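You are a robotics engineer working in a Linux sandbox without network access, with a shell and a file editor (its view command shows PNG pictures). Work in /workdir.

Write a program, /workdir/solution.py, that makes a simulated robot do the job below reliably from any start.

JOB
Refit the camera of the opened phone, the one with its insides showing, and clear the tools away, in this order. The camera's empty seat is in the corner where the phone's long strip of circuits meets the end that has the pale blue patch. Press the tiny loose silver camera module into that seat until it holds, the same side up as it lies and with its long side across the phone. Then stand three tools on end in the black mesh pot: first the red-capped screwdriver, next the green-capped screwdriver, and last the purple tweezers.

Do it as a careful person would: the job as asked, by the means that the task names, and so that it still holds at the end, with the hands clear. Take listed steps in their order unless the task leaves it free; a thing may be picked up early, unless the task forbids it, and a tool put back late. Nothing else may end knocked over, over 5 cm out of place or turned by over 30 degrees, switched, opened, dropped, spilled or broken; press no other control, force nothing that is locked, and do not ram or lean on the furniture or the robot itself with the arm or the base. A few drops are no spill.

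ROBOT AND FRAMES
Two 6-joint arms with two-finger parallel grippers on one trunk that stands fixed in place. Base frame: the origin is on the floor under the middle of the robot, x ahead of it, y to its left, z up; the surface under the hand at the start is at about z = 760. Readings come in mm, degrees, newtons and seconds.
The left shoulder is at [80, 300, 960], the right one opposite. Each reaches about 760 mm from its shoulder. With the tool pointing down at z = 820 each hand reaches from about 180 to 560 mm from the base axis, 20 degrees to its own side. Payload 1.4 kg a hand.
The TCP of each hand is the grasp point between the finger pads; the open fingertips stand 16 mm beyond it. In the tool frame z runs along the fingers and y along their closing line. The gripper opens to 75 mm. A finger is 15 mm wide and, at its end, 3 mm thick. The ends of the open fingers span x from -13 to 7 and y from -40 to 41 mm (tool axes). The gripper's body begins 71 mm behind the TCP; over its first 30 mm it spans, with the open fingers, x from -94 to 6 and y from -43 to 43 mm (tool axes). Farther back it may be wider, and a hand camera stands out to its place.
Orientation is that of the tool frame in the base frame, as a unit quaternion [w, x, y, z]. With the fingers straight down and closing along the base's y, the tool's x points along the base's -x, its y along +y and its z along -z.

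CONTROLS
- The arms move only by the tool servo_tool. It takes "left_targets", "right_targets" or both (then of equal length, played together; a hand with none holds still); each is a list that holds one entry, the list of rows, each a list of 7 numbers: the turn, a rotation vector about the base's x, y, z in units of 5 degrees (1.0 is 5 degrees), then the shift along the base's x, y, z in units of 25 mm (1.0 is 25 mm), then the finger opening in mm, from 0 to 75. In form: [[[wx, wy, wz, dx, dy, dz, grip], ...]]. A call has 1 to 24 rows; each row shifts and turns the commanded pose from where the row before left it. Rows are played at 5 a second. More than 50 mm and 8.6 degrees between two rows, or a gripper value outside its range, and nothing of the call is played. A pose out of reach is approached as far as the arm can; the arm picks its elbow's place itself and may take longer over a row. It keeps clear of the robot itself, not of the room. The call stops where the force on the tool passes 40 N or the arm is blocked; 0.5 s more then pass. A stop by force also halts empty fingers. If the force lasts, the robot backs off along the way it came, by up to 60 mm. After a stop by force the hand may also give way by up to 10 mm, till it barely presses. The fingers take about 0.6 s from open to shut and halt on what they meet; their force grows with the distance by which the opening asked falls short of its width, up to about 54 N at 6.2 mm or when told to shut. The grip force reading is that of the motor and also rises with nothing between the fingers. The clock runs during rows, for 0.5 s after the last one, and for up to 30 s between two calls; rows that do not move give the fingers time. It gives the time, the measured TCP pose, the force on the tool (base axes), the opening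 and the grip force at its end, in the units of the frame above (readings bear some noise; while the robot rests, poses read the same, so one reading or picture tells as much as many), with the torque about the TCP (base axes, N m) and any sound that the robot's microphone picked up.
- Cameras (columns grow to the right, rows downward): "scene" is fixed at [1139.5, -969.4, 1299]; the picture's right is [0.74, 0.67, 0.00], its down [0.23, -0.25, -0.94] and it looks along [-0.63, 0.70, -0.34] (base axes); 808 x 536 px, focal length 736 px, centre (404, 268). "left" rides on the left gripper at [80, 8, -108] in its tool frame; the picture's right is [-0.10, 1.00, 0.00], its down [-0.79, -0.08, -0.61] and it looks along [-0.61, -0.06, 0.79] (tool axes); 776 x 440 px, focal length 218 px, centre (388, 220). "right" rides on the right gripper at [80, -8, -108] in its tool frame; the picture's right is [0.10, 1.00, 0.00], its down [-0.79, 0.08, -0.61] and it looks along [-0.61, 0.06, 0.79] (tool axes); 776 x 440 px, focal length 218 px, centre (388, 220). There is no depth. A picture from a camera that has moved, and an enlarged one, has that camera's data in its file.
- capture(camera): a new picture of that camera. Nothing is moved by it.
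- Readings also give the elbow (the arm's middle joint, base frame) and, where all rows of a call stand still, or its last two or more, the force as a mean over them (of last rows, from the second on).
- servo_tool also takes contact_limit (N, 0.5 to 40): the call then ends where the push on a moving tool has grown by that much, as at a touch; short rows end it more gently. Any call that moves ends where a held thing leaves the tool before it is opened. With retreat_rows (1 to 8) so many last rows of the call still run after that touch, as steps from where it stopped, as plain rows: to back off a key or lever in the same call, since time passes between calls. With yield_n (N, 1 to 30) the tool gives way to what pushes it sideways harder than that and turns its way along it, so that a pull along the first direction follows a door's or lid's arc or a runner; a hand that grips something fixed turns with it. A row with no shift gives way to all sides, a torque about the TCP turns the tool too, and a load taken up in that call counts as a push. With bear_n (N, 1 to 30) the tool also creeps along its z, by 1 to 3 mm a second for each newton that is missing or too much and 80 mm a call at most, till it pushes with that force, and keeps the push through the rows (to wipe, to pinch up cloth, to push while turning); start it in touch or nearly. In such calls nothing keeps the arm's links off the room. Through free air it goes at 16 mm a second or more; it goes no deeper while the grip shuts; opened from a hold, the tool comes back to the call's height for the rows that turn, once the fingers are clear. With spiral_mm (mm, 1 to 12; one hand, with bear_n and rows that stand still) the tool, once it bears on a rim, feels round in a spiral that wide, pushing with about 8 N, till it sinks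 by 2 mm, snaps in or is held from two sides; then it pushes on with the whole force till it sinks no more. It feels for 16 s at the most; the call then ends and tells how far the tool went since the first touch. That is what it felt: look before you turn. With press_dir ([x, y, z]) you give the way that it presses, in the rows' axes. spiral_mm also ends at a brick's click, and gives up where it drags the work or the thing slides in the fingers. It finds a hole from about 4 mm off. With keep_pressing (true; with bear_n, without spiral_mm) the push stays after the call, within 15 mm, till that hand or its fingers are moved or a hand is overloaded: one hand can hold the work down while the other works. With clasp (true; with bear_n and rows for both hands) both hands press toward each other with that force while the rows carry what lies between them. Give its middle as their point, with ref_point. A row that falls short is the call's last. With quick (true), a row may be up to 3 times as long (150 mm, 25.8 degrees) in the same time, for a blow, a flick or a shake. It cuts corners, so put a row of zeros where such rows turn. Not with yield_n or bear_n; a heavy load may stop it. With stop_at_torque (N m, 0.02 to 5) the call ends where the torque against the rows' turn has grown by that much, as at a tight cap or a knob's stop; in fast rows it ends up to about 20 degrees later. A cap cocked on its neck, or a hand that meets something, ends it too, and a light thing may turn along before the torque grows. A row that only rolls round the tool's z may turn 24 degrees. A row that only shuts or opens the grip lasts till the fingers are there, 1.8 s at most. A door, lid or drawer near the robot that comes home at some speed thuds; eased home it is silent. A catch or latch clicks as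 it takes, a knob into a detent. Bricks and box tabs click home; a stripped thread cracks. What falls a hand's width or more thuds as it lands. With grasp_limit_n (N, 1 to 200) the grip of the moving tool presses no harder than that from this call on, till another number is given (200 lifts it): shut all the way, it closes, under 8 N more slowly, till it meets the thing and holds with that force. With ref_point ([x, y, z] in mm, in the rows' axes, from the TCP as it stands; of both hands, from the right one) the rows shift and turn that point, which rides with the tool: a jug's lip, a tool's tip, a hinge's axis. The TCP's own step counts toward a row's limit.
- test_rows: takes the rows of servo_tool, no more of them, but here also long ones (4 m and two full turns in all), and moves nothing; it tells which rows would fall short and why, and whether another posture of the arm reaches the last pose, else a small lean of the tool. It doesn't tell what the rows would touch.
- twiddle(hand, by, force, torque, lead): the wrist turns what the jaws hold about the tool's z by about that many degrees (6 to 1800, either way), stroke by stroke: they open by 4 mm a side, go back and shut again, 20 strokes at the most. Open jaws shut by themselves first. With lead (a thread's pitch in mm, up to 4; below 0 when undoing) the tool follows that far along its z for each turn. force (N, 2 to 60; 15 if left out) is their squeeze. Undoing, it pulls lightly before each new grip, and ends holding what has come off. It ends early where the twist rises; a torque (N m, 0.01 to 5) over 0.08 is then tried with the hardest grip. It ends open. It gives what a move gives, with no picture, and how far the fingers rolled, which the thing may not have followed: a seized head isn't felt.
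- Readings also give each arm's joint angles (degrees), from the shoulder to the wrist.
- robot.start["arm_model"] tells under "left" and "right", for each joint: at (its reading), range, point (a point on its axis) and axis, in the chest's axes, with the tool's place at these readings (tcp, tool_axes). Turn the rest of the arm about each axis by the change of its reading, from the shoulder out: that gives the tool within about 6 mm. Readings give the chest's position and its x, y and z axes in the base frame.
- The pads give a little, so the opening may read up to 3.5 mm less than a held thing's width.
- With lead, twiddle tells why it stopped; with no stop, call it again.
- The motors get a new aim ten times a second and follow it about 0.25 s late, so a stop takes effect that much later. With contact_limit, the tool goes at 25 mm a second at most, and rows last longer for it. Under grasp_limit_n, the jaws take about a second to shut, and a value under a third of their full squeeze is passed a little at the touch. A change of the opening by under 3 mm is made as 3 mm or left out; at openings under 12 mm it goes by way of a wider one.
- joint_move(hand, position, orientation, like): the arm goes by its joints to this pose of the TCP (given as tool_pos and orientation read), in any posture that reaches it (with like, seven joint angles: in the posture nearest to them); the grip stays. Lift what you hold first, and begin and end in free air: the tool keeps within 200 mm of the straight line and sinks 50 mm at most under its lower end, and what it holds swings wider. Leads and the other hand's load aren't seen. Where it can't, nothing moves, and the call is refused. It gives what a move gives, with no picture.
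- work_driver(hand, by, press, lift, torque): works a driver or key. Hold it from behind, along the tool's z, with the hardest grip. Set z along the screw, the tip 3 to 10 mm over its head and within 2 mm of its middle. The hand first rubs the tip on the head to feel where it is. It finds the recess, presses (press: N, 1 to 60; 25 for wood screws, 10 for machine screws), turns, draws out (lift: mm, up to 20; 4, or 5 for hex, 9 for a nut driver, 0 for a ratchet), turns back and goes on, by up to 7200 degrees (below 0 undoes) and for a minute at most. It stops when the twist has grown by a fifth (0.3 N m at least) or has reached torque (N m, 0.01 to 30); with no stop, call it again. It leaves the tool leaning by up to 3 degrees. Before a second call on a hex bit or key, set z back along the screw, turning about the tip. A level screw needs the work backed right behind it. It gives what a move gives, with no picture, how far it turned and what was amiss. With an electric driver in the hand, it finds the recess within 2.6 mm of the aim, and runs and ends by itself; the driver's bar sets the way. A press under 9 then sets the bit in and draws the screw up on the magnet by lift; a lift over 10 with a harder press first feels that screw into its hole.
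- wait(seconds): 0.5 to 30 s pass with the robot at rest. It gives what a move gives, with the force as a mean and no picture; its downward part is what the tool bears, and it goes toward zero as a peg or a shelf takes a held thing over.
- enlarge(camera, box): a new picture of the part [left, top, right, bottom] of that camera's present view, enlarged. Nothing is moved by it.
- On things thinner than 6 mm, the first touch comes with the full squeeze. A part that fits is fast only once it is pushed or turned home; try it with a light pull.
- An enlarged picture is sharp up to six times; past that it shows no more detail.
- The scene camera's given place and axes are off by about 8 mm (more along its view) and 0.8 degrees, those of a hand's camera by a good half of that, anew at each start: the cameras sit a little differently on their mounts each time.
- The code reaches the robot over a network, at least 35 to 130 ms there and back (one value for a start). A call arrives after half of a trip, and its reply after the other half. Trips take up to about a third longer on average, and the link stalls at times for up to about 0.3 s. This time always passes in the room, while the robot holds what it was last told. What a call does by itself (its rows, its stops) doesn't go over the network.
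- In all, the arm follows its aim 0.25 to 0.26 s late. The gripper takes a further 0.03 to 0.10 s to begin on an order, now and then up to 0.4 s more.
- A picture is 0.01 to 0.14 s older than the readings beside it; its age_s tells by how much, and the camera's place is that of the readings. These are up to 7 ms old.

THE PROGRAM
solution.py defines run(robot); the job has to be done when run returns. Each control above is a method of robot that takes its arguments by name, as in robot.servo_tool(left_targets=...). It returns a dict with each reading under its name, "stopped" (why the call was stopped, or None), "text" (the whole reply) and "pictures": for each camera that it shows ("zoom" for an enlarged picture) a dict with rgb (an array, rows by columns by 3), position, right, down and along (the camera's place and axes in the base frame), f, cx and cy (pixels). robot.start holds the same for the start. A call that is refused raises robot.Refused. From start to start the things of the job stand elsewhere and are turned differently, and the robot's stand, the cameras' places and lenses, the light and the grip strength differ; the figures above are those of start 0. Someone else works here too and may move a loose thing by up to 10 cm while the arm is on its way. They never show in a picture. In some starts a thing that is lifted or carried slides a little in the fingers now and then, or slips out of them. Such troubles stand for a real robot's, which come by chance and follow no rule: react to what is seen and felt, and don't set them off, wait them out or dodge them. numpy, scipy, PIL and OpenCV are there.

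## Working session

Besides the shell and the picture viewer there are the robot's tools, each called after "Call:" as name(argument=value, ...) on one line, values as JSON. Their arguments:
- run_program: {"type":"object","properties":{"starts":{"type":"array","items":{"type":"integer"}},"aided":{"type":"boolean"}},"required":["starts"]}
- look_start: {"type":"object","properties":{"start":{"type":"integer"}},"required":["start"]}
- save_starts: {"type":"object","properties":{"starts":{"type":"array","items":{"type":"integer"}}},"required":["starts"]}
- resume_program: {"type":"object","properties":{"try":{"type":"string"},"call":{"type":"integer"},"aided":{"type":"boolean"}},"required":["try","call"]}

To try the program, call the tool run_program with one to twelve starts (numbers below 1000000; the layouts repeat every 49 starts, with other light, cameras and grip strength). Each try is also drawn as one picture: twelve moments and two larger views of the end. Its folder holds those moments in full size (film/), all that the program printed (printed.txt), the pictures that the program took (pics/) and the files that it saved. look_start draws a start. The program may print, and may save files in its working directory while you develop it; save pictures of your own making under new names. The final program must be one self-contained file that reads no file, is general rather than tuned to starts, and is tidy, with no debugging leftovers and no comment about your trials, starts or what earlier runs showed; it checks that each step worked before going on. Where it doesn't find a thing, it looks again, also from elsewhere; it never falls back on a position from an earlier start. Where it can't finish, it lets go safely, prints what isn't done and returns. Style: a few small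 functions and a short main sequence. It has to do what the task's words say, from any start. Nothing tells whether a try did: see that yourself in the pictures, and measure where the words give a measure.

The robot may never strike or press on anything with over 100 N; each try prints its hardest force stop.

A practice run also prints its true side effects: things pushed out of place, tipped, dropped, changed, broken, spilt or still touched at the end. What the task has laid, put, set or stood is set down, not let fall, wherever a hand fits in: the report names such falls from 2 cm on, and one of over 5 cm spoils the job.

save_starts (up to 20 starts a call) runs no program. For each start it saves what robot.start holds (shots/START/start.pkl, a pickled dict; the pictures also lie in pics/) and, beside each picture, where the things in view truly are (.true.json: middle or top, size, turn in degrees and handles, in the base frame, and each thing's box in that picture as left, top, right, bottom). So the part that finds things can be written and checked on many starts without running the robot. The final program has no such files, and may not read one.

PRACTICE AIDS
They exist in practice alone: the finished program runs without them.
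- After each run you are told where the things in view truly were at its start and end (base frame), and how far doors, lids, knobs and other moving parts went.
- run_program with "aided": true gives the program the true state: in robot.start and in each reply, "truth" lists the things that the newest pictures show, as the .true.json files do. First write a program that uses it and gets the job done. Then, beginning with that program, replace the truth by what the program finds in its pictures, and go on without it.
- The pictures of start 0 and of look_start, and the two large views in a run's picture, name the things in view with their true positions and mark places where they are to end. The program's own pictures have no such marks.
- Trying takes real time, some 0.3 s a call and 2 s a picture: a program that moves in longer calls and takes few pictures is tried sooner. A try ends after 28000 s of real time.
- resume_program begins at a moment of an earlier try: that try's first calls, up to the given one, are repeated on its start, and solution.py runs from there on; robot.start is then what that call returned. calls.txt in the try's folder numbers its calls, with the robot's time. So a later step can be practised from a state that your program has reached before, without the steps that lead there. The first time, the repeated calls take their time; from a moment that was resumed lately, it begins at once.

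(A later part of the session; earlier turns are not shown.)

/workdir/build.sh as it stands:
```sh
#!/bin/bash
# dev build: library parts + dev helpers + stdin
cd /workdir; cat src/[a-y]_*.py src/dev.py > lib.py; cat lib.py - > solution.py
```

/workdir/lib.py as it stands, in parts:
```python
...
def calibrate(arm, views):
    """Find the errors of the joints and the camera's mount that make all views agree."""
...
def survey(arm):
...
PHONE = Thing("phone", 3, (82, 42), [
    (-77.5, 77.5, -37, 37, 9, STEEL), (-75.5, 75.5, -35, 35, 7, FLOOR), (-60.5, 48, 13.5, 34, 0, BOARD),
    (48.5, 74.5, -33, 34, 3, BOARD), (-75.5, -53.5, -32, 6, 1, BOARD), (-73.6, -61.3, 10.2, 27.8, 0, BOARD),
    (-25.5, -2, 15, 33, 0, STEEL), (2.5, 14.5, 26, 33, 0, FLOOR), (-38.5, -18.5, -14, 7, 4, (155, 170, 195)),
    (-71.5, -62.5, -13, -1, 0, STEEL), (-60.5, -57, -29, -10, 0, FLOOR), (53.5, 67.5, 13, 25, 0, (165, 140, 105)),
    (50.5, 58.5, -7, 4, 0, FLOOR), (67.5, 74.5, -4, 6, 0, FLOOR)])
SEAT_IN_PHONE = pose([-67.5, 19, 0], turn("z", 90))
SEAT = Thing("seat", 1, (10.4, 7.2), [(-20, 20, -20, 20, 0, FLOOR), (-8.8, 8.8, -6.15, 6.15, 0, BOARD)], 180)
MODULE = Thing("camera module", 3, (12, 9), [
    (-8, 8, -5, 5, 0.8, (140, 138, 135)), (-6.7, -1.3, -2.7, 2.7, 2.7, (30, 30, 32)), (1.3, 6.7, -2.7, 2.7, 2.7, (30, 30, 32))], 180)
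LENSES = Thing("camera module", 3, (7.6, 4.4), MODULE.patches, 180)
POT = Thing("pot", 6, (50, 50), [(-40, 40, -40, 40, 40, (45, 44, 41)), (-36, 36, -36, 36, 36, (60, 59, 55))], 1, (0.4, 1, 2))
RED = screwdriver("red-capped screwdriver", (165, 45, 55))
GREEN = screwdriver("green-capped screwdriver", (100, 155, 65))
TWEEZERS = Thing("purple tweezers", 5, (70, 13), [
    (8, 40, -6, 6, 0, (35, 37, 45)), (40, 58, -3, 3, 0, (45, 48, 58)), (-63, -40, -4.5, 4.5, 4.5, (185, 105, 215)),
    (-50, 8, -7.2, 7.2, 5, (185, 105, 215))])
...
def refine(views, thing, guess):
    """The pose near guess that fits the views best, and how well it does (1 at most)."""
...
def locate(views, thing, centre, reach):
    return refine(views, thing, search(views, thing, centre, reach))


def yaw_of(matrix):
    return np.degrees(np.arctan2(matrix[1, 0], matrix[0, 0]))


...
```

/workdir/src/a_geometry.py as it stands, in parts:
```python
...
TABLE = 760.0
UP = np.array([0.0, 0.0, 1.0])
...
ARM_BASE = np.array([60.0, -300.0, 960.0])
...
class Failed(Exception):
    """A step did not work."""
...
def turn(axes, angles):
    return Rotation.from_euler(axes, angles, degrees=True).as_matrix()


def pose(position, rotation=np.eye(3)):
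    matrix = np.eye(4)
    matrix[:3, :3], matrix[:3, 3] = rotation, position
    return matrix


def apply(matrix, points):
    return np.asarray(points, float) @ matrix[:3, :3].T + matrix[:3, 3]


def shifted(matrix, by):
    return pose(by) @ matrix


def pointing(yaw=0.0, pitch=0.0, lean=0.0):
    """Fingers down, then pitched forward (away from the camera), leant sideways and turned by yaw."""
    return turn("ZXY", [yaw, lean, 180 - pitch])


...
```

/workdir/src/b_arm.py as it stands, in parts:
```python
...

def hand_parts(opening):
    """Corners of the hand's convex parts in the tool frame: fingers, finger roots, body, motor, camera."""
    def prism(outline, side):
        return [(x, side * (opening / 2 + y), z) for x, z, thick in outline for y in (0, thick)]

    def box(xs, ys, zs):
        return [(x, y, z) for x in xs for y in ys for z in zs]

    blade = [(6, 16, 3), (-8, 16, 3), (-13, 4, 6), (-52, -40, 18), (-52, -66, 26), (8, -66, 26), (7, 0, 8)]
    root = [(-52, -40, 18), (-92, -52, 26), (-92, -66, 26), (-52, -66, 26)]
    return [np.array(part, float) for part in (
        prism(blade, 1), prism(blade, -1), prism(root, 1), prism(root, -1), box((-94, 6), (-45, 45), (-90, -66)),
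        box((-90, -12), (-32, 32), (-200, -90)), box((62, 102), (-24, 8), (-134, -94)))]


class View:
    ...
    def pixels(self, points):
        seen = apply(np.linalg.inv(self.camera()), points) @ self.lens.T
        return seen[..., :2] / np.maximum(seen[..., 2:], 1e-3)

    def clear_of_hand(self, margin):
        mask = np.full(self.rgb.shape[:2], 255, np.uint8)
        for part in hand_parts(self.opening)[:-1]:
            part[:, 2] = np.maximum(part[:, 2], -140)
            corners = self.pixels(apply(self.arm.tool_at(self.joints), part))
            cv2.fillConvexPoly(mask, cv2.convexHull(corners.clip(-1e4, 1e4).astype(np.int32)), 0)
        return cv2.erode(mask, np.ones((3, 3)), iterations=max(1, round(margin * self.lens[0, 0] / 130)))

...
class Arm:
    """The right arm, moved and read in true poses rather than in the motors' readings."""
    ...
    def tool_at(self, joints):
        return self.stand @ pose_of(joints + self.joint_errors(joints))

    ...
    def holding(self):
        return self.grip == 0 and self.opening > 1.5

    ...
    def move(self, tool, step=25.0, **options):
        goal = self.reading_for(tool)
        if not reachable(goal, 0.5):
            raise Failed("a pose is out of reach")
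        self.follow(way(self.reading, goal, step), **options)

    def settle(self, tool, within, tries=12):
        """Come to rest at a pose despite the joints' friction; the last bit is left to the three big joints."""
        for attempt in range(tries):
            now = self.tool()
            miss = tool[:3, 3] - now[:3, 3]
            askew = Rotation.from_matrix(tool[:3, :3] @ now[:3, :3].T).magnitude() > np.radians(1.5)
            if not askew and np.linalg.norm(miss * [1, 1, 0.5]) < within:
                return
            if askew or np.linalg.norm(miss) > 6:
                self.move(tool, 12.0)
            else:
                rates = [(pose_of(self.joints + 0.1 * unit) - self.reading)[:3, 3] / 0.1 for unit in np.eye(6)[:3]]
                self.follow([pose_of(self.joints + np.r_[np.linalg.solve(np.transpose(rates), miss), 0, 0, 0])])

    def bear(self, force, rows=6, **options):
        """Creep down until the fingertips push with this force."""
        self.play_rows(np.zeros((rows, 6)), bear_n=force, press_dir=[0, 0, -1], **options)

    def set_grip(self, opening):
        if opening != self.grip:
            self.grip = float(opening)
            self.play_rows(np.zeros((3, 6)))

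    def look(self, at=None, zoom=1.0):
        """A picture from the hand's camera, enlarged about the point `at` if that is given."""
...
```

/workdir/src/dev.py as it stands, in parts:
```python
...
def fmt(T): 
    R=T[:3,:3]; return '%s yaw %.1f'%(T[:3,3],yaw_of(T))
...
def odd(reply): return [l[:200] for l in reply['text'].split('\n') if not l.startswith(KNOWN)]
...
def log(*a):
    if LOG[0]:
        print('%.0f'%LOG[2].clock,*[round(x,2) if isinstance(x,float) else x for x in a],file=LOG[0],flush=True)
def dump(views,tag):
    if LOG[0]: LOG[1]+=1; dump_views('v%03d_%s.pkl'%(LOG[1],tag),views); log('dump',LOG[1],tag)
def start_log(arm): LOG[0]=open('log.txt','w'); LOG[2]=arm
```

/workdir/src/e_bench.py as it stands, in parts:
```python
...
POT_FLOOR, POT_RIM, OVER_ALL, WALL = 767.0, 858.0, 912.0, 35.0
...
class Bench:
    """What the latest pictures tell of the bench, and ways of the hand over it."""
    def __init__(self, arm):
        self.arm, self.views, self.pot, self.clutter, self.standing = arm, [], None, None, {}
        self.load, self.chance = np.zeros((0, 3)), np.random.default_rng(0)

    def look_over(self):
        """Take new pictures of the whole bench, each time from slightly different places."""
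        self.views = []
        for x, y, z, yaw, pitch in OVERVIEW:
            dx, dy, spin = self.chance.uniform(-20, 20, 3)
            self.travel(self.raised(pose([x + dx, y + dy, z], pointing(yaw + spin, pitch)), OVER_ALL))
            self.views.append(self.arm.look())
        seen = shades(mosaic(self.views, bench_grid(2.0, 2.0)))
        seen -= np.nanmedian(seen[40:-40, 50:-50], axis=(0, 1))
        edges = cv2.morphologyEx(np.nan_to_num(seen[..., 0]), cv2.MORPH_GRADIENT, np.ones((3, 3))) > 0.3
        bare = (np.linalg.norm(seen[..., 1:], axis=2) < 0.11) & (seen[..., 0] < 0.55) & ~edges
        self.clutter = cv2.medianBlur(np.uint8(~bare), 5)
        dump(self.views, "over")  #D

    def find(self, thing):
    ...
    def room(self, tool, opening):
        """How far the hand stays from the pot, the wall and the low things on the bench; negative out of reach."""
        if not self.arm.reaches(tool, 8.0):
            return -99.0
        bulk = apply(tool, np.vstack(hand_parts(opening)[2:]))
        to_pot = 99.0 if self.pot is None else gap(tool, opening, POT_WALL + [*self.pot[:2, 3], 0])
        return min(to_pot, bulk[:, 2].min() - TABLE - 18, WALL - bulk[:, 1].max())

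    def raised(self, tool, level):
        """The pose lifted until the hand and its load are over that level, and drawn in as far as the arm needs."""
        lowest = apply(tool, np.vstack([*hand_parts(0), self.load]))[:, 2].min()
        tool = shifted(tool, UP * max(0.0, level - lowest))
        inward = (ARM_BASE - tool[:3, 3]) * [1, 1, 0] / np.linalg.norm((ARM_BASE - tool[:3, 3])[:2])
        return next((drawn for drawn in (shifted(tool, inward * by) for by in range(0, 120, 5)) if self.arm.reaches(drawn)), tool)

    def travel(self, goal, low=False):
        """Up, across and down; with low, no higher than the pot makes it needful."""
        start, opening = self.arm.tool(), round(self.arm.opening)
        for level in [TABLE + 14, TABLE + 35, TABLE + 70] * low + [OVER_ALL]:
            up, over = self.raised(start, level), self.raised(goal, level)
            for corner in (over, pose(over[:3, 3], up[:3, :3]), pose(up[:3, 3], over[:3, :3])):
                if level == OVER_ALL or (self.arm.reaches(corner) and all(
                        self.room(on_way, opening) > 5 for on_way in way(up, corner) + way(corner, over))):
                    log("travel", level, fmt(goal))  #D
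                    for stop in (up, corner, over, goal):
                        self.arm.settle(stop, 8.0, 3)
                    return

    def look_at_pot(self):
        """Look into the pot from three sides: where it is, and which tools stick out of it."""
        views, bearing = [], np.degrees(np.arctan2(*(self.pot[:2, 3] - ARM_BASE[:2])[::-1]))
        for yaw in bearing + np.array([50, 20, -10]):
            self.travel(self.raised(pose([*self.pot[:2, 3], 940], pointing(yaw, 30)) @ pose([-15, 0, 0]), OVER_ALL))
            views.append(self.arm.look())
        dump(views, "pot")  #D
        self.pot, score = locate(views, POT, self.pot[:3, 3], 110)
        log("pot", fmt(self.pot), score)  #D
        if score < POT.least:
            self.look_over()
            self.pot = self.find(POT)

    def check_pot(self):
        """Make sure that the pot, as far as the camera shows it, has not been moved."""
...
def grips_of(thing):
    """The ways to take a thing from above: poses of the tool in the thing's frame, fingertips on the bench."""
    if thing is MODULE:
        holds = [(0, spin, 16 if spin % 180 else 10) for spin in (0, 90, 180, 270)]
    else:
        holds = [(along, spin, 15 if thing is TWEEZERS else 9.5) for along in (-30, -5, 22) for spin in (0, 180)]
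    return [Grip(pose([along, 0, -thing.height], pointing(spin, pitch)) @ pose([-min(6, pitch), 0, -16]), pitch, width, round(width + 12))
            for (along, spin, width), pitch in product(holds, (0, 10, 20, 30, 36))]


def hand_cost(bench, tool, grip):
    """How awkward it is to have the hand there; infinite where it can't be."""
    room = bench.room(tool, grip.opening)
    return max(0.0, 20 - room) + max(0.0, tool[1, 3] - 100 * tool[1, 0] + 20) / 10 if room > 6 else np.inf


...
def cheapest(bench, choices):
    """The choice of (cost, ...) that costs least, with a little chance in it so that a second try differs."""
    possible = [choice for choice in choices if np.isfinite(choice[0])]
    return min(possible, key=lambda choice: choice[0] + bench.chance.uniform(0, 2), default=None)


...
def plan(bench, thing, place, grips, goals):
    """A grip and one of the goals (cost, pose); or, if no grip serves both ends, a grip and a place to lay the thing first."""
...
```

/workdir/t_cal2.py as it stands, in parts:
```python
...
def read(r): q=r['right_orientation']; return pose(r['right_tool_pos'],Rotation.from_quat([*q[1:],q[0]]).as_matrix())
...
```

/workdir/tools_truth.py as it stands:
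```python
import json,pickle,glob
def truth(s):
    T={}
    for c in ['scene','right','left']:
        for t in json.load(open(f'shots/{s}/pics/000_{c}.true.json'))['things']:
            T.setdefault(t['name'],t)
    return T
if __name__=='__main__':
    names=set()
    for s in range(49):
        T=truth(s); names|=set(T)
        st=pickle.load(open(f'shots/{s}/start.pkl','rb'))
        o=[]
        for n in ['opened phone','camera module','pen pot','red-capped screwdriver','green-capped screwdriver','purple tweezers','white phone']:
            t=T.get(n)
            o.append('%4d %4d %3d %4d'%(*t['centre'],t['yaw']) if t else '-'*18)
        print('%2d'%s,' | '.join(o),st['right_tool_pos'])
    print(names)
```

```bash
cd /workdir; python - <<'E'
p='/workdir/src/b_arm.py'; s=open(p).read()
s=s.replace('''    return [np.array(part, float) for part in (''','''    camera = [turn("y", angle) @ [21, y, 0] + [80, -8, -112] for angle in range(0, 360, 45) for y in (-16, 16)]
    return [np.array(part, float) for part in (''').replace("box((62, 102), (-24, 8), (-134, -94)))]","camera)]")
s=s.replace("def hand_parts(opening):","@cache\ndef hand_parts(opening):")
s=s.replace('''        for part in hand_parts(self.opening)[:-1]:
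            part[:, 2] = np.maximum(part[:, 2], -140)
            corners = self.pixels(apply(self.arm.tool_at(self.joints), part))
''','''        for part in hand_parts(self.opening)[:-1]:
            corners = self.pixels(apply(self.arm.tool_at(self.joints), np.maximum(part, -140)))
''')
s=s.replace("def settle(self, tool, within, tries=12):","def settle(self, tool, within, tries=12, **options):")
s=s.replace("self.move(tool, 12.0)","self.move(tool, 25.0 if within > 5 else 12.0, **options)")
s=s.replace('''            if not askew and np.linalg.norm(miss * [1, 1, 0.5]) < within:
''','''            log("   settle", within, attempt, miss, askew) if within < 2 else 0  #D
            if not askew and np.linalg.norm(miss * [1, 1, 0.5]) < within:
''')
s=s.replace("> np.radians(1.5)","> np.radians(1.5 + within / 4)")
s=s.replace('''press_dir=[0, 0, -1], **options)
''','''press_dir=[0, 0, -1], **options)
        log("   bear", force, "tip", apply(self.tool(), [0, 0, 16]), "w", self.opening, self.reply["right_wrist_force"], odd(self.reply))  #D
''')
open(p,'w').write(s)
p='/workdir/src/e_bench.py'; s=open(p).read()
s=s.replace("(0, 10, 20, 30, 36)","(0, 10, 20, 30, 36, 42)").replace("- TABLE - 18","- TABLE - 16")
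s=s.replace("self.load, self.chance = np.zeros((0, 3)), np.random.default_rng(0)","self.level, self.load, self.taken_at, self.chance = POT_RIM + 15, np.zeros((0, 3)), None, np.random.default_rng(0)")
s=s.replace("pointing(yaw + spin, pitch)), OVER_ALL))","pointing(yaw + spin, pitch))))").replace("pose([-15, 0, 0]), OVER_ALL))","pose([-15, 0, 0])))")
s=s.replace("def raised(self, tool, level):","def raised(self, tool, level=None):").replace("max(0.0, level - lowest)","max(0.0, (level or self.level) - lowest)")
s=s.replace("* low + [OVER_ALL]","* low + [self.level]").replace("if level == OVER_ALL or","if level == self.level or")
open(p,'w').write(s)
E
cat > src/f_job.py <<'E'

# ---------------------------------------------------------------- taking and laying

def pick(bench, thing, place, grip):
    """Take the thing; returns its pose in the tool frame."""
    arm, small = bench.arm, thing is MODULE
    arm.set_grip(0)
    bench.travel(bench.raised(place @ grip.tool @ pose([0, 0, -20])))
    view = arm.look(place[:3, 3], 8 if small else 2.5)
    dump([view], "gate")  #D
    place, score = refine([view], LENSES if small else thing, place)
    log("gate", thing.name, fmt(place), score)  #D
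    if score < 0.45:
        raise Failed(f"the {thing.name} is no longer there")
    bench.check_pot()
    arm.set_grip(grip.opening)
    tool = place @ grip.tool
    arm.settle(tool @ pose([0, 0, -22]), 3.0, 3)
    arm.settle(shifted(tool, 7 * UP), 1.2, 5)
    arm.bear(3)
    log("touch", arm.tool()[:3, 3] - tool[:3, 3])  #D
    if arm.tool()[2, 3] - tool[2, 3] > 12:
        raise Failed(f"a finger landed on something beside the {thing.name}")
    arm.grip = 0
    arm.bear(3, 8, grasp_limit_n=20 if small else 40)
    dump([arm.look(place[:3, 3], 6 if small else 2)], "held")  #D
    bench.taken_at = arm.tool()
    if not arm.holding() or arm.opening > grip.width + 3:
        arm.set_grip(grip.opening)
        raise Failed(f"the fingers missed the {thing.name}")
    held = np.linalg.inv(shifted(tool, UP * (arm.tool()[2, 3] - tool[2, 3]))) @ place
    bench.load = apply(held, [[-thing.half[0], 0, 0], [thing.half[0], 0, 0]])
    return held


def let_go(bench, by, back):
    """Open the fingers a little and draw them back along their length."""
    arm = bench.arm
    arm.set_grip(arm.opening + by)
    bench.load = np.zeros((0, 3))
    arm.settle(arm.tool() @ pose([0, 0, -back]), 4.0, 4)


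def lay(bench, tool):
    """Set what the hand holds down on the bench."""
    bench.travel(shifted(tool, 14 * UP), low=True)
    bench.arm.settle(shifted(tool, 5 * UP), 2.0, 4)
    bench.arm.bear(2)
    let_go(bench, 10, 25)


def bring(bench, thing, place, grips, goals):
    """Take the thing for one of the goals: returns its pose in the hand and that goal.

    Where the hand must take it anew to get there, it is laid down for that and nothing is returned.
    """
    grip, goal, direct = plan(bench, thing, place, grips, goals)
    log("grip", grip[1:], fmt(goal), direct)  #D
    held = pick(bench, thing, place, grip)
    if direct:
        return held, goal
    lay(bench, goal @ np.linalg.inv(held))


def recover(bench):
    """After a mishap: put back what the hand still holds, and rise."""
    if bench.arm.holding():
        lay(bench, bench.taken_at)
    bench.load = np.zeros((0, 3))
    bench.travel(bench.raised(bench.arm.tool()))


# ---------------------------------------------------------------- the camera module

def drop_in_seat(bench, held, goal):
    """Line the module up with the seat, both seen in one picture, and let it go just over the phone's rim."""
    arm = bench.arm
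    bench.travel(shifted(goal, 24 * UP) @ np.linalg.inv(held), low=True)
    seat = shifted(goal, UP * (TABLE + SEAT.height - goal[2, 3]))
    view = arm.look(seat[:3, 3], 5)
    dump([view], "seat")  #D
    (seat, seat_score), (module, module_score) = refine([view], SEAT, seat), refine([view], LENSES, arm.tool() @ held)
    log("seat", fmt(seat), seat_score, "held", fmt(np.linalg.inv(arm.tool()) @ module), fmt(held), module_score)  #D
    if min(seat_score, module_score) < 0.5:
        raise Failed("the seat or the module is not where it should be")
    tool = shifted(seat, UP * (goal[2, 3] - seat[2, 3])) @ np.linalg.inv(module) @ arm.tool()
    arm.settle(shifted(tool, 6 * UP), 1.5, 4)
    arm.settle(tool, 0.5, 16)
    dump([arm.look(seat[:3, 3], 6)], "drop")  #D
    let_go(bench, 6, 36)
    view = arm.look(seat[:3, 3], 5)
    dump([view], "dropped")  #D
    module, score = locate([view], LENSES, seat[:3, 3], 20)
    module, score = refine([view], LENSES, shifted(module, 2 * UP))
    log("dropped", fmt(np.linalg.inv(seat) @ module), score)  #D
    return module


def press(bench, module):
    """Press the module home with the shut fingertips, whose narrow side must face the phone's end wall."""
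    arm = bench.arm
    choice = cheapest(bench, [(hand_cost(bench, module @ grip.tool, grip._replace(opening=0)) + grip.pitch, grip)
                              for grip in grips_of(MODULE) if grip.width == 10])
    if not choice:
        raise Failed("the hand has no room to press the module")
    tool = shifted(module @ choice[1].tool, MODULE.height * UP)
    arm.set_grip(0)
    bench.travel(shifted(tool, 20 * UP), low=True)
    arm.settle(shifted(tool, 8 * UP), 1.0, 6)
    for force in (3, 10, 18, 30):
        arm.bear(force, 10)
        if "snap" in arm.heard and force > 10:
            break
    arm.bear(1, 12)
    arm.settle(shifted(tool, 40 * UP), 4.0, 5)
    dump([arm.look(module[:3, 3], 6)], "pressed")  #D
    return "snap" in arm.heard


def refit_camera(bench):
    bench.look_over()
    bench.pot, seat, module = bench.find(POT), bench.find(PHONE) @ SEAT_IN_PHONE, bench.find(MODULE)
    goals = [(0, shifted(seat, 9 * UP) @ pose([0, 0, 0], turn("z", spin))) for spin in (0, 180)]
    taken = bring(bench, MODULE, module, [grip for grip in grips_of(MODULE) if grip.pitch <= 10], goals)
    return bool(taken) and press(bench, drop_in_seat(bench, *taken))


# ---------------------------------------------------------------- the tools

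def places_in_pot(bench, lean):
    """Poses of a tool that stands just over the pot's floor, tip down, leaning away from the hand."""
    bearing = np.degrees(np.arctan2(*(bench.pot[:2, 3] - ARM_BASE[:2])[::-1]))
    return [(abs(side - lean) / 5 + (height + inward) / 3,
             pose([*bench.pot[:2, 3], POT_FLOOR + height], turn("z", bearing + side + 180))
             @ pose([inward, 0, 0], turn("y", 90 - tilt)) @ pose([-63, 0, 0]))
            for side, tilt, height, inward in product(range(-40, 41, 20), (16, 20, 26), (8, 14), (8, 15))]


def stand_in_pot(bench, thing):
    arm = bench.arm
    bench.look_over()
    bench.pot, place = bench.find(POT), bench.find(thing)
    lean = {RED: 40, GREEN: -40, TWEEZERS: 0}[thing]
    taken = bring(bench, thing, place, [g for g in grips_of(thing) if g.pitch <= 20], places_in_pot(bench, lean))
    if not taken:
        return False
    tool = taken[1] @ np.linalg.inv(taken[0])
    bench.travel(bench.raised(pose([*bench.pot[:2, 3], 900], pointing(yaw_of(taken[1]) + 180, 30)) @ pose([25, 0, 0])))
    bench.check_pot()
    bench.travel(bench.raised(tool))
    arm.settle(bench.raised(tool), 3.0, 3)
    dump([arm.look()], "above")  #D
    arm.settle(shifted(tool, 25 * UP), 3.0, 3, contact_limit=10)
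    arm.settle(tool, 2.0, 4, contact_limit=10)
    log("inserted", arm.tool()[:3, 3] - tool[:3, 3], arm.opening)  #D
    dump([arm.look()], "inserted")  #D
    bench.level = OVER_ALL
    let_go(bench, 14, 35)
    dump([arm.look()], "released")  #D
    bench.look_at_pot()
    return True


def keep_trying(bench, step, *things):
    for _ in range(5):
        try:
            if step(bench, *things):
                return True
        except Failed as trouble:
            print(trouble)
            log("TROUBLE", trouble)  #D
            recover(bench)
    return False


def run(robot):
    arm = Arm(robot)
    start_log(arm)  #D
    views = survey(arm)
    calibrate(arm, views)
    dump(views, "survey")  #D
    bench = Bench(arm)
    keep_trying(bench, refit_camera)
    for thing in (RED, GREEN, TWEEZERS):
        keep_trying(bench, stand_in_pot, thing)
    bench.travel(bench.raised(pose([380, -300, 950], pointing())))
E
./build.sh </dev/null; timeout 280 python t_plan.py 2>/dev/null | head -12 | cut -c1-48
```

```text
 0 | D p 0 w16 r  6/ 26 y -36 p 0  0.0s | relay 
 1 | FAIL the hand has no room to take t| relay 
 2 | relay p36 w10 r  7/ 23 y  28 p36  3.8s | re
 3 | relay p36 w10 r 12/ 23 y  28 p36  4.1s | D 
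 4 | relay p42 w10 r  9/  9 y -12 p42  3.0s | re
 5 | D p 0 w16 r 13/ 49 y  87 p 0  0.0s | D p10 
 6 | D p10 w16 r 21/ 19 y  97 p10  0.0s | D p10 
 7 | D p 0 w16 r 19/ 49 y -44 p 0  0.0s | D p10 
 8 | D p 0 w16 r 23/ 49 y 102 p 0  0.0s | D p 0 
 9 | D p 0 w16 r 14/ 49 y  54 p 0  0.0s | D p 0 
10 | relay p36 w10 r  6/ 23 y  88 p36  5.4s | re
11 | D p 0 w16 r 16/ 49 y  -0 p 0  0.0s | D p10 
```

Call:
run_program(starts=[13])

```text
start 13: the program ran to its end; ended at 541 s after 308 calls; force stops 0; side effects: none; picture: runs/016_start13/film.png
truly, at the start (base frame, mm): opened phone middle [309.0, -148.0, 763.0], turned 179.0 degrees; red-capped screwdriver middle [378.0, -267.0, 766.0], turned 87.0 degrees; pen pot middle [545.0, -193.0, 809.0], turned 8.0 degrees; green-capped screwdriver middle [382.0, -310.0, 766.0], turned 87.0 degrees; purple tweezers middle [331.0, -376.0, 764.0], turned 172.0 degrees; green swivel cap middle [443.0, -302.0, 770.0], turned to -2.9 degrees (shut 0.0, open 360.0); steel pry card middle [363.0, -310.0, 760.0], turned -138.0 degrees; red swivel cap middle [439.0, -259.0, 770.0], turned to -2.9 degrees (shut 0.0, open 360.0); steel tweezers leg middle [448.0, -329.0, 763.0], turned to -0.0 degrees (shut 0.0, open 1.0); steel tweezers middle [443.0, -325.0, 763.0], turned -154.0 degrees; purple tweezers leg middle [333.0, -379.0, 764.0], turned to -0.0 degrees (shut 0.0, open 1.0); heating plate switch middle [363.0, -418.0, 780.0], turned to -11.0 degrees (shut -11.0, open 11.0); opened phone side key middle [349.0, -186.0, 764.0], slid to -0.0 (shut 0.0, open 1.0); tape roll middle [516.0, -370.0, 770.0], turned -160.0 degrees; camera module middle [440.0, -170.0, 761.0], turned -82.0 degrees; bubble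 wrap middle [532.0, -366.0, 761.0], its own corners [[483.0, -314.0, 761.0], [477.0, -410.0, 761.0], [580.0, -418.0, 761.0], [587.0, -322.0, 761.0]], 100% lying open
truly, at the end (base frame, mm): opened phone middle [305.0, -147.0, 763.0], turned 180.0 degrees; red-capped screwdriver middle [564.0, -189.0, 813.0], turned 35.0 degrees; pen pot middle [552.0, -188.0, 809.0], turned 8.0 degrees; green-capped screwdriver middle [551.0, -199.0, 813.0], turned 15.0 degrees; purple tweezers middle [551.0, -187.0, 818.0], turned -173.0 degrees; steel pry card middle [363.0, -311.0, 760.0], turned -138.0 degrees; steel tweezers leg middle [448.0, -329.0, 763.0], turned to -0.0 degrees (shut 0.0, open 1.0); steel tweezers middle [443.0, -325.0, 763.0], turned -154.0 degrees; heating plate switch middle [363.0, -419.0, 780.0], turned to -11.0 degrees (shut -11.0, open 11.0); camera module middle [373.0, -165.0, 763.0], turned 180.0 degrees; tape roll middle [516.0, -370.0, 770.0], turned -160.0 degrees; purple tweezers leg middle [555.0, -189.0, 819.0], turned to 0.0 degrees (shut 0.0, open 1.0); white phone middle [406.0, 79.0, 765.0], turned -85.0 degrees; green swivel cap middle [586.0, -200.0, 864.0], turned to 19.5 degrees (shut 0.0, open 360.0); yellowed phone case middle [406.0, 79.0, 765.0], turned -85.0 degrees; red swivel cap middle [565.0, -154.0, 864.0], turned to -6.1 degrees (shut 0.0, open 360.0)
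truly, parts that move: green swivel cap turns from 0 (shut) to 360 (open) degrees: -2.9 at the start, -3.2 to 19.5 on the way, 19.5 at the end; red swivel cap turns from 0 (shut) to 360 (open) degrees: -2.9 at the start, -23.3 to -2.9 on the way, -6.1 at the end; steel tweezers leg turns from 0 (shut) to 1 (open) degrees: -0 at the start, -0 to -0 on the way, -0 at the end; purple tweezers leg turns from 0 (shut) to 1 (open) degrees: -0 at the start, -0 to -0 on the way, 0 at the end; heating plate switch turns from -11 (shut) to 11 (open) degrees: -11 at the start, -11 to -11 on the way, -11 at the end; opened phone side key slides from 0 (shut) to 1 (open) mm: -0 at the start, -0 to -0 on the way, -0 at the end; cracked black phone side key slides from 0 (shut) to 1 (open) mm: -0 at the start, -0 to -0 on the way, -0 at the end; white phone side key slides from 0 (shut) to 1 (open) mm: -0 at the start, -0 to -0 on the way, -0 at the end
the green-capped screwdriver is not to be seen
the fingers missed the purple tweezers
```

```bash
cd /workdir; ls; wc -l src/*.py; ls runs/016_start13 | head -50; cat runs/016_start13/log.txt
```

```text
ba.py
build.sh
devlib.py
fit.py
kin.py
lib.py
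mk.sh
pics
runs
sheet.py
shots
solution.py
src
start0
t_cal.py
t_cal2.py
t_clut.py
t_crop.py
t_find.py
t_mos.py
t_phone.py
t_plan.py
t_pot.py
t_seatlog.py
t_sur.py
t_tilt.py
tmp
tools_truth.py
   99 src/a_geometry.py
  168 src/b_arm.py
   83 src/c_calibrate.py
  105 src/d_find.py
   25 src/dev.py
  174 src/e_bench.py
  186 src/f_job.py
  840 total
calls.txt
film
film.png
log.txt
pics
printed.txt
solution.py
v001_survey.pkl
v002_over.pkl
v003_gate.pkl
v004_check.pkl
v005_held.pkl
v006_seat.pkl
v007_drop.pkl
v008_dropped.pkl
v009_pressed.pkl
v010_over.pkl
v011_gate.pkl
v012_check.pkl
v013_held.pkl
v014_check.pkl
v015_above.pkl
v016_inserted.pkl
v017_released.pkl
v018_pot.pkl
v019_over.pkl
v020_over.pkl
v021_over.pkl
v022_over.pkl
v023_over.pkl
v024_gate.pkl
v025_check.pkl
v026_held.pkl
v027_check.pkl
v028_above.pkl
v029_inserted.pkl
v030_released.pkl
v031_pot.pkl
v032_over.pkl
v033_gate.pkl
v034_check.pkl
v035_held.pkl
v036_over.pkl
v037_gate.pkl
v038_check.pkl
v039_held.pkl
v040_check.pkl
v041_above.pkl
v042_inserted.pkl
v043_released.pkl
52 dump 1 survey
52 travel 873.0 [ 355.48 -379.21  935.  ] yaw 151.6
57 travel 873.0 [ 330.66 -147.47  935.  ] yaw -143.5
60 travel 873.0 [ 434.27 -250.82  935.  ] yaw -178.3
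62 travel 873.0 [ 547.4  -357.37  945.  ] yaw 150.1
65 travel 873.0 [ 544.3  -188.66  945.  ] yaw -155.8
68 dump 2 over
68 find pot [ 564.64 -193.33  766.  ] yaw 0.5 0.84
68 find phone [ 326.92 -148.44  763.  ] yaw 179.6 0.63
68 find camera module [ 457.73 -171.08  763.  ] yaw 8.1 0.85
68 plan camera module ends [(0, 0), (0, 10), (0, 0), (0, 10), (0, 0), (0, 10), (0, 0), (0, 10)] (np.float64(0.0), (0, 16, 28), '[ 394.3  -167.87  772.  ] yaw -90.4')
68 grip (0, 16, 28) [ 394.3  -167.87  772.  ] yaw -90.4 True
68 travel 873.0 [ 457.73 -171.08  889.  ] yaw -81.9
79 dump 3 gate
79 gate camera module [ 459.3 -171.   763. ] yaw 8.1 0.99
79 check pot [1.37 0.64] 0.82
79 dump 4 check
85    settle 1.2 0 [  0.12   0.92 -15.19] False
86    settle 1.2 1 [-1.33  0.02 -1.63] False
87    settle 1.2 2 [0.68 0.94 2.2 ] False
88    settle 1.2 3 [0.5  0.65 2.43] False
89    settle 1.2 4 [0.87 0.84 2.42] False
91    bear 3 tip [ 462.19 -170.32  759.06] w 28.1 [0.1, -0.2, 4.6] []
91 touch [ 2.67  0.62 -0.94]
96    bear 3 tip [ 459.98 -171.27  758.7 ] w 15.6 [-1.5, -0.8, 6.7] []
96 dump 5 held
96 travel 774.0 [ 394.3  -167.87  807.7 ] yaw 179.6
101 dump 6 seat
101 seat [ 390.15 -167.17  761.  ] yaw -90.6 0.82 held [ 0.87 -0.69 11.7 ] yaw -90.3 [ 0.   0.  11.7] yaw -90.0 0.91
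101    settle 1.5 0 [ -0.71   0.19 -15.9 ] False
103    settle 1.5 1 [ -5.02  -0.56 -10.05] False
104    settle 1.5 2 [0.37 1.12 0.55] False
104    settle 0.5 0 [ 0.37  1.12 -5.45] False
105    settle 0.5 1 [3.09 1.83 2.81] False
106    settle 0.5 2 [-0.65 -0.55  0.65] False
106    settle 0.5 3 [-0.32 -0.44  0.94] False
107    settle 0.5 4 [-0.22 -0.45  0.92] False
108    settle 0.5 5 [ 0.38 -0.17  1.81] False
109    settle 0.5 6 [ 0.54 -0.13  1.83] False
110    settle 0.5 7 [-1.03 -0.54 -0.85] False
110    settle 0.5 8 [ 1.11  0.45 -0.88] False
111    settle 0.5 9 [ 1.09  0.44 -1.02] False
112    settle 0.5 10 [ 0.94  0.38 -1.12] False
113    settle 0.5 11 [-0.15 -0.01 -1.38] False
114    settle 0.5 12 [-1.06 -0.41 -1.54] False
114    settle 0.5 13 [-1.46 -0.7   0.05] False
115    settle 0.5 14 [-1.43 -0.68  0.29] False
116    settle 0.5 15 [-1.23 -0.23  0.4 ] False
117 dump 7 drop
120 dump 8 dropped
120 dropped [ 0.05 -0.59  4.  ] yaw 180.0 0.97
124 travel 774.0 [ 389.56 -167.21  801.  ] yaw 89.3
128    settle 1.0 0 [ -2.26  -3.07 -11.58] False
129    settle 1.0 1 [-1.08 -1.2  -4.13] False
130    settle 1.0 2 [-1.74 -0.8  -3.58] False
131    settle 1.0 3 [2.19 0.47 3.37] False
131    settle 1.0 4 [1.75 0.86 3.16] False
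132    settle 1.0 5 [0.27 0.45 2.46] False
136    bear 3 tip [ 395.34 -165.85  763.82] w 0.0 [-1.4, 0.6, 5.4] []
138    bear 10 tip [ 395.21 -164.6   763.01] w 0.0 [-1.7, -1.5, 11.8] []
141    bear 18 tip [ 395.6  -164.45  762.23] w 0.0 [-5.0, -2.8, 19.0] ['heard: snap']
144    bear 1 tip [ 395.79 -164.23  762.49] w 0.0 [0.8, -1.2, 5.4] []
146 dump 9 pressed
146 travel 873.0 [ 349.43 -354.42  935.  ] yaw -172.6
153 travel 873.0 [ 344.31 -157.14  935.  ] yaw -167.1
156 travel 873.0 [ 433.77 -266.48  935.  ] yaw 175.7
158 travel 873.0 [ 545.61 -380.91  945.  ] yaw 174.9
161 travel 873.0 [ 513.36 -156.69  945.  ] yaw -153.5
163 dump 10 over
163 find pot [ 564.16 -192.95  766.  ] yaw 0.6 0.84
163 find red-capped screwdriver [ 405.   -267.19  767.  ] yaw -172.8 0.75
163 plan red-capped screwdriver ends [(16, 0), (16, 10)] (np.float64(26.47798204408862), (10, 9.5, 22), '[ 569.92 -185.57  841.56] yaw -128.0')
163 grip (10, 9.5, 22) [ 569.92 -185.57  841.56] yaw -128.0 True
163 travel 873.0 [ 434.43 -263.45  889.8 ] yaw -172.8
172 dump 11 gate
172 gate red-capped screwdriver [ 403.84 -266.55  767.  ] yaw -172.1 0.76
172 check pot [-3.29  1.68] 0.87
172 dump 12 check
177    settle 1.2 0 [  4.64   0.23 -12.97] False
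178    settle 1.2 1 [3.1  0.17 0.16] False
179    settle 1.2 2 [-1.85 -0.3   0.22] False
180    settle 1.2 3 [-1.85 -0.32  0.22] False
180    settle 1.2 4 [ 0.65 -0.    2.26] False
183    bear 3 tip [ 442.43 -261.27  760.52] w 22.1 [-0.8, 0.8, 4.5] []
183 touch [ 2.86  0.37 -0.55]
186    bear 3 tip [ 442.57 -261.09  760.28] w 6.8 [-0.2, 1.0, 5.9] []
186 dump 13 held
186 travel 873.0 [ 550.82 -210.01  916.73] yaw -128.0
192 check pot [-2.59 -4.03] 0.61
192 dump 14 check
192 travel 873.0 [ 570.22 -185.19  974.62] yaw -128.0
203 dump 15 above
209 inserted [-0.26 -0.53 -0.58] 6.6
209 dump 16 inserted
212 dump 17 released
212 travel 912.0 [ 570.26 -181.48  947.5 ] yaw -118.0
225 travel 912.0 [ 575.17 -186.07  947.5 ] yaw -148.0
228 travel 912.0 [ 577.14 -192.5   947.5 ] yaw -178.0
230 dump 18 pot
230 pot [ 564.93 -191.85  766.  ] yaw 3.4 0.8
230 travel 912.0 [ 358.77 -389.36  935.  ] yaw -179.7
236 travel 912.0 [ 350.51 -142.84  935.  ] yaw -177.4
240 travel 912.0 [ 443.65 -277.33  935.  ] yaw 173.8
242 travel 912.0 [ 527.21 -351.36  945.  ] yaw 172.5
244 travel 912.0 [ 520.35 -180.33  945.  ] yaw -149.5
246 dump 19 over
246 find pot [ 562.82 -193.11  766.  ] yaw 5.9 0.81
246 find green-capped screwdriver [ 407.47 -310.48  767.  ] yaw -173.6 0.59
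246 travel 912.0 [ 339.03 -385.02  935.  ] yaw 161.5
256 travel 912.0 [ 353.44 -157.84  935.  ] yaw -147.6
259 travel 912.0 [ 432.42 -268.46  935.  ] yaw 176.5
261 travel 912.0 [ 542.72 -364.94  945.  ] yaw -171.6
264 travel 912.0 [ 524.78 -167.9   945.  ] yaw -161.2
267 dump 20 over
267 find green-capped screwdriver [ 407.27 -310.42  767.  ] yaw -174.0 0.57
267 travel 912.0 [ 363.93 -384.18  935.  ] yaw 166.3
274 travel 912.0 [ 366.4  -178.28  935.  ] yaw -147.1
276 travel 912.0 [ 426.62 -246.81  935.  ] yaw 160.4
278 travel 912.0 [ 524.6  -386.85  945.  ] yaw 176.1
282 travel 912.0 [ 520.95 -161.89  945.  ] yaw -147.2
284 dump 21 over
284 find green-capped screwdriver [ 408.87 -310.68  767.  ] yaw -174.1 0.56
284 travel 912.0 [ 335.07 -355.41  935.  ] yaw 152.4
293 travel 912.0 [ 345.23 -162.81  935.  ] yaw -160.4
296 travel 912.0 [ 449.06 -248.97  935.  ] yaw 172.4
298 travel 912.0 [ 520.79 -355.48  945.  ] yaw -174.7
301 travel 912.0 [ 530.43 -176.23  945.  ] yaw -145.2
303 dump 22 over
303 TROUBLE the green-capped screwdriver is not to be seen
303 travel 912.0 [ 533.41 -179.88  946.54] yaw -145.6
303 travel 912.0 [ 342.64 -382.69  935.  ] yaw -174.8
307 travel 912.0 [ 362.49 -153.28  935.  ] yaw -141.7
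310 travel 912.0 [ 447.03 -250.07  935.  ] yaw -165.6
312 travel 912.0 [ 519.89 -384.35  945.  ] yaw 176.8
314 travel 912.0 [ 538.58 -183.32  945.  ] yaw -169.2
317 dump 23 over
317 find pot [ 563.28 -192.41  766.  ] yaw -5.6 0.82
317 find green-capped screwdriver [ 407.74 -310.68  767.  ] yaw -173.5 0.65
317 plan green-capped screwdriver ends [(16, 0), (16, 10)] (np.float64(15.92166225937908), (0, 9.5, 22), '[ 571.55 -196.8   841.56] yaw 152.1')
317 grip (0, 9.5, 22) [ 571.55 -196.8   841.56] yaw 152.1 True
326 travel 912.0 [ 437.55 -307.3   928.  ] yaw -173.5
328 dump 24 gate
328 gate green-capped screwdriver [ 407.37 -309.81  767.  ] yaw -173.4 0.59
328 check pot [-1.24  1.05] 0.76
328 dump 25 check
334    settle 1.2 0 [  1.59   0.04 -14.37] False
335    settle 1.2 1 [-1.94 -0.61 -0.32] False
336    settle 1.2 2 [ 0.29 -0.59  1.84] False
338    bear 3 tip [ 437.83 -305.79  759.36] w 22.1 [0.1, -0.5, 4.3] []
338 touch [ 0.66  0.57 -0.64]
341    bear 3 tip [ 437.88 -306.28  758.95] w 6.8 [-1.0, 0.4, 5.9] []
341 dump 26 held
341 travel 912.0 [ 544.15 -182.27  968.88] yaw 152.1
349 check pot [ 1.98 -2.37] 0.72
349 dump 27 check
349 travel 912.0 [ 572.11 -197.09 1010.32] yaw 152.1
357 dump 28 above
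365 inserted [ 0.39  1.15 -2.88] 7.0
365 dump 29 inserted
369 dump 30 released
369 travel 912.0 [ 569.36 -180.93  947.5 ] yaw -117.9
383 travel 912.0 [ 574.28 -185.52  947.5 ] yaw -147.9
386 travel 912.0 [ 576.26 -191.94  947.5 ] yaw -177.9
388 dump 31 pot
388 pot [ 569.1  -187.16  766.  ] yaw 9.4 0.76
388 travel 912.0 [ 363.4  -374.73  935.  ] yaw 163.0
394 travel 912.0 [ 369.76 -148.75  935.  ] yaw -160.6
397 travel 912.0 [ 426.91 -244.9   935.  ] yaw 163.5
399 travel 912.0 [ 538.34 -358.43  945.  ] yaw -178.0
403 travel 912.0 [ 522.89 -158.13  945.  ] yaw -176.0
405 dump 32 over
405 find pot [ 566.86 -187.71  766.  ] yaw 1.8 0.83
405 find purple tweezers [ 402.12 -384.63  765.  ] yaw -8.5 0.72
405 plan purple tweezers ends [(16, 0), (17, 10)] None
405 grip (0, 15, 27) [ 325. -285.  765.] yaw 71.5 False
420 travel 912.0 [ 423.88 -387.87  928.  ] yaw 171.5
423 dump 33 gate
423 gate purple tweezers [ 403.35 -383.33  765.  ] yaw -6.6 0.73
423 check pot [ 0.35 -1.17] 0.74
423 dump 34 check
429    settle 1.2 0 [  0.04   0.05 -12.74] False
430    settle 1.2 1 [-0.37  0.14 -1.51] False
432    bear 3 tip [ 426.01 -386.05  759.73] w 27.1 [0.2, -0.5, 4.7] []
432 touch [ 0.72 -0.21 -0.27]
435    bear 3 tip [ 426.35 -386.55  759.32] w 0.0 [1.1, 0.4, 5.8] []
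435 dump 35 held
436 TROUBLE the fingers missed the purple tweezers
436 travel 912.0 [ 426.58 -390.22  928.07] yaw 173.6
440 travel 912.0 [ 358.07 -353.73  935.  ] yaw 150.5
442 travel 912.0 [ 354.15 -176.11  935.  ] yaw -145.1
445 travel 912.0 [ 448.41 -278.63  935.  ] yaw 165.3
448 travel 912.0 [ 543.31 -362.52  945.  ] yaw -170.7
452 travel 912.0 [ 540.26 -166.23  945.  ] yaw -163.4
454 dump 36 over
454 find pot [ 567.63 -187.99  766.  ] yaw 0.4 0.81
454 find purple tweezers [ 349.72 -376.66  765.  ] yaw 171.1 0.73
454 plan purple tweezers ends [(16, 0), (17, 10)] (np.float64(15.709219234113409), (0, 15, 27), '[ 576.77 -185.97  841.56] yaw -167.6')
454 grip (0, 15, 27) [ 576.77 -185.97  841.56] yaw -167.6 True
462 travel 912.0 [ 379.36 -381.32  928.  ] yaw 171.1
465 dump 37 gate
465 gate purple tweezers [ 349.05 -376.08  765.  ] yaw 171.3 0.53
465 check pot [-0.83  0.48] 0.74
465 dump 38 check
471    settle 1.2 0 [ -0.78   0.04 -14.81] False
472    settle 1.2 1 [ 0.83 -0.36  0.69] False
474    bear 3 tip [ 380.07 -380.8   759.25] w 27.0 [-0.8, 0.1, 5.5] []
474 touch [ 1.33 -0.16 -0.75]
477    bear 3 tip [ 380.23 -380.87  758.98] w 13.2 [3.3, -0.9, 5.7] []
477 dump 39 held
477 travel 912.0 [ 546.49 -192.66  970.64] yaw -167.6
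483 check pot [-1.4  -0.81] 0.61
483 dump 40 check
483 travel 912.0 [ 575.48 -186.26 1010.88] yaw -167.6
489 dump 41 above
497 inserted [ 0.47 -0.85  0.68] 13.2
497 dump 42 inserted
500 dump 43 released
500 travel 912.0 [ 573.64 -176.47  947.5 ] yaw -117.6
512 travel 912.0 [ 578.59 -181.02  947.5 ] yaw -147.6
516 travel 912.0 [ 580.61 -187.44  947.5 ] yaw -177.6
518 dump 44 pot
518 pot [ 550.65 -196.35  766.  ] yaw -25.7 0.5
518 travel 912.0 [ 343.24 -376.1   935.  ] yaw -171.6
526 travel 912.0 [ 336.54 -176.47  935.  ] yaw -167.8
529 travel 912.0 [ 435.71 -269.22  935.  ] yaw -171.8
531 travel 912.0 [ 537.8  -372.47  945.  ] yaw -176.6
534 travel 912.0 [ 522.95 -165.07  945.  ] yaw -163.4
536 dump 45 over
536 find pot [ 567.24 -189.26  766.  ] yaw -0.6 0.74
536 travel 912.0 [ 380. -300.  950.] yaw 180.0
```

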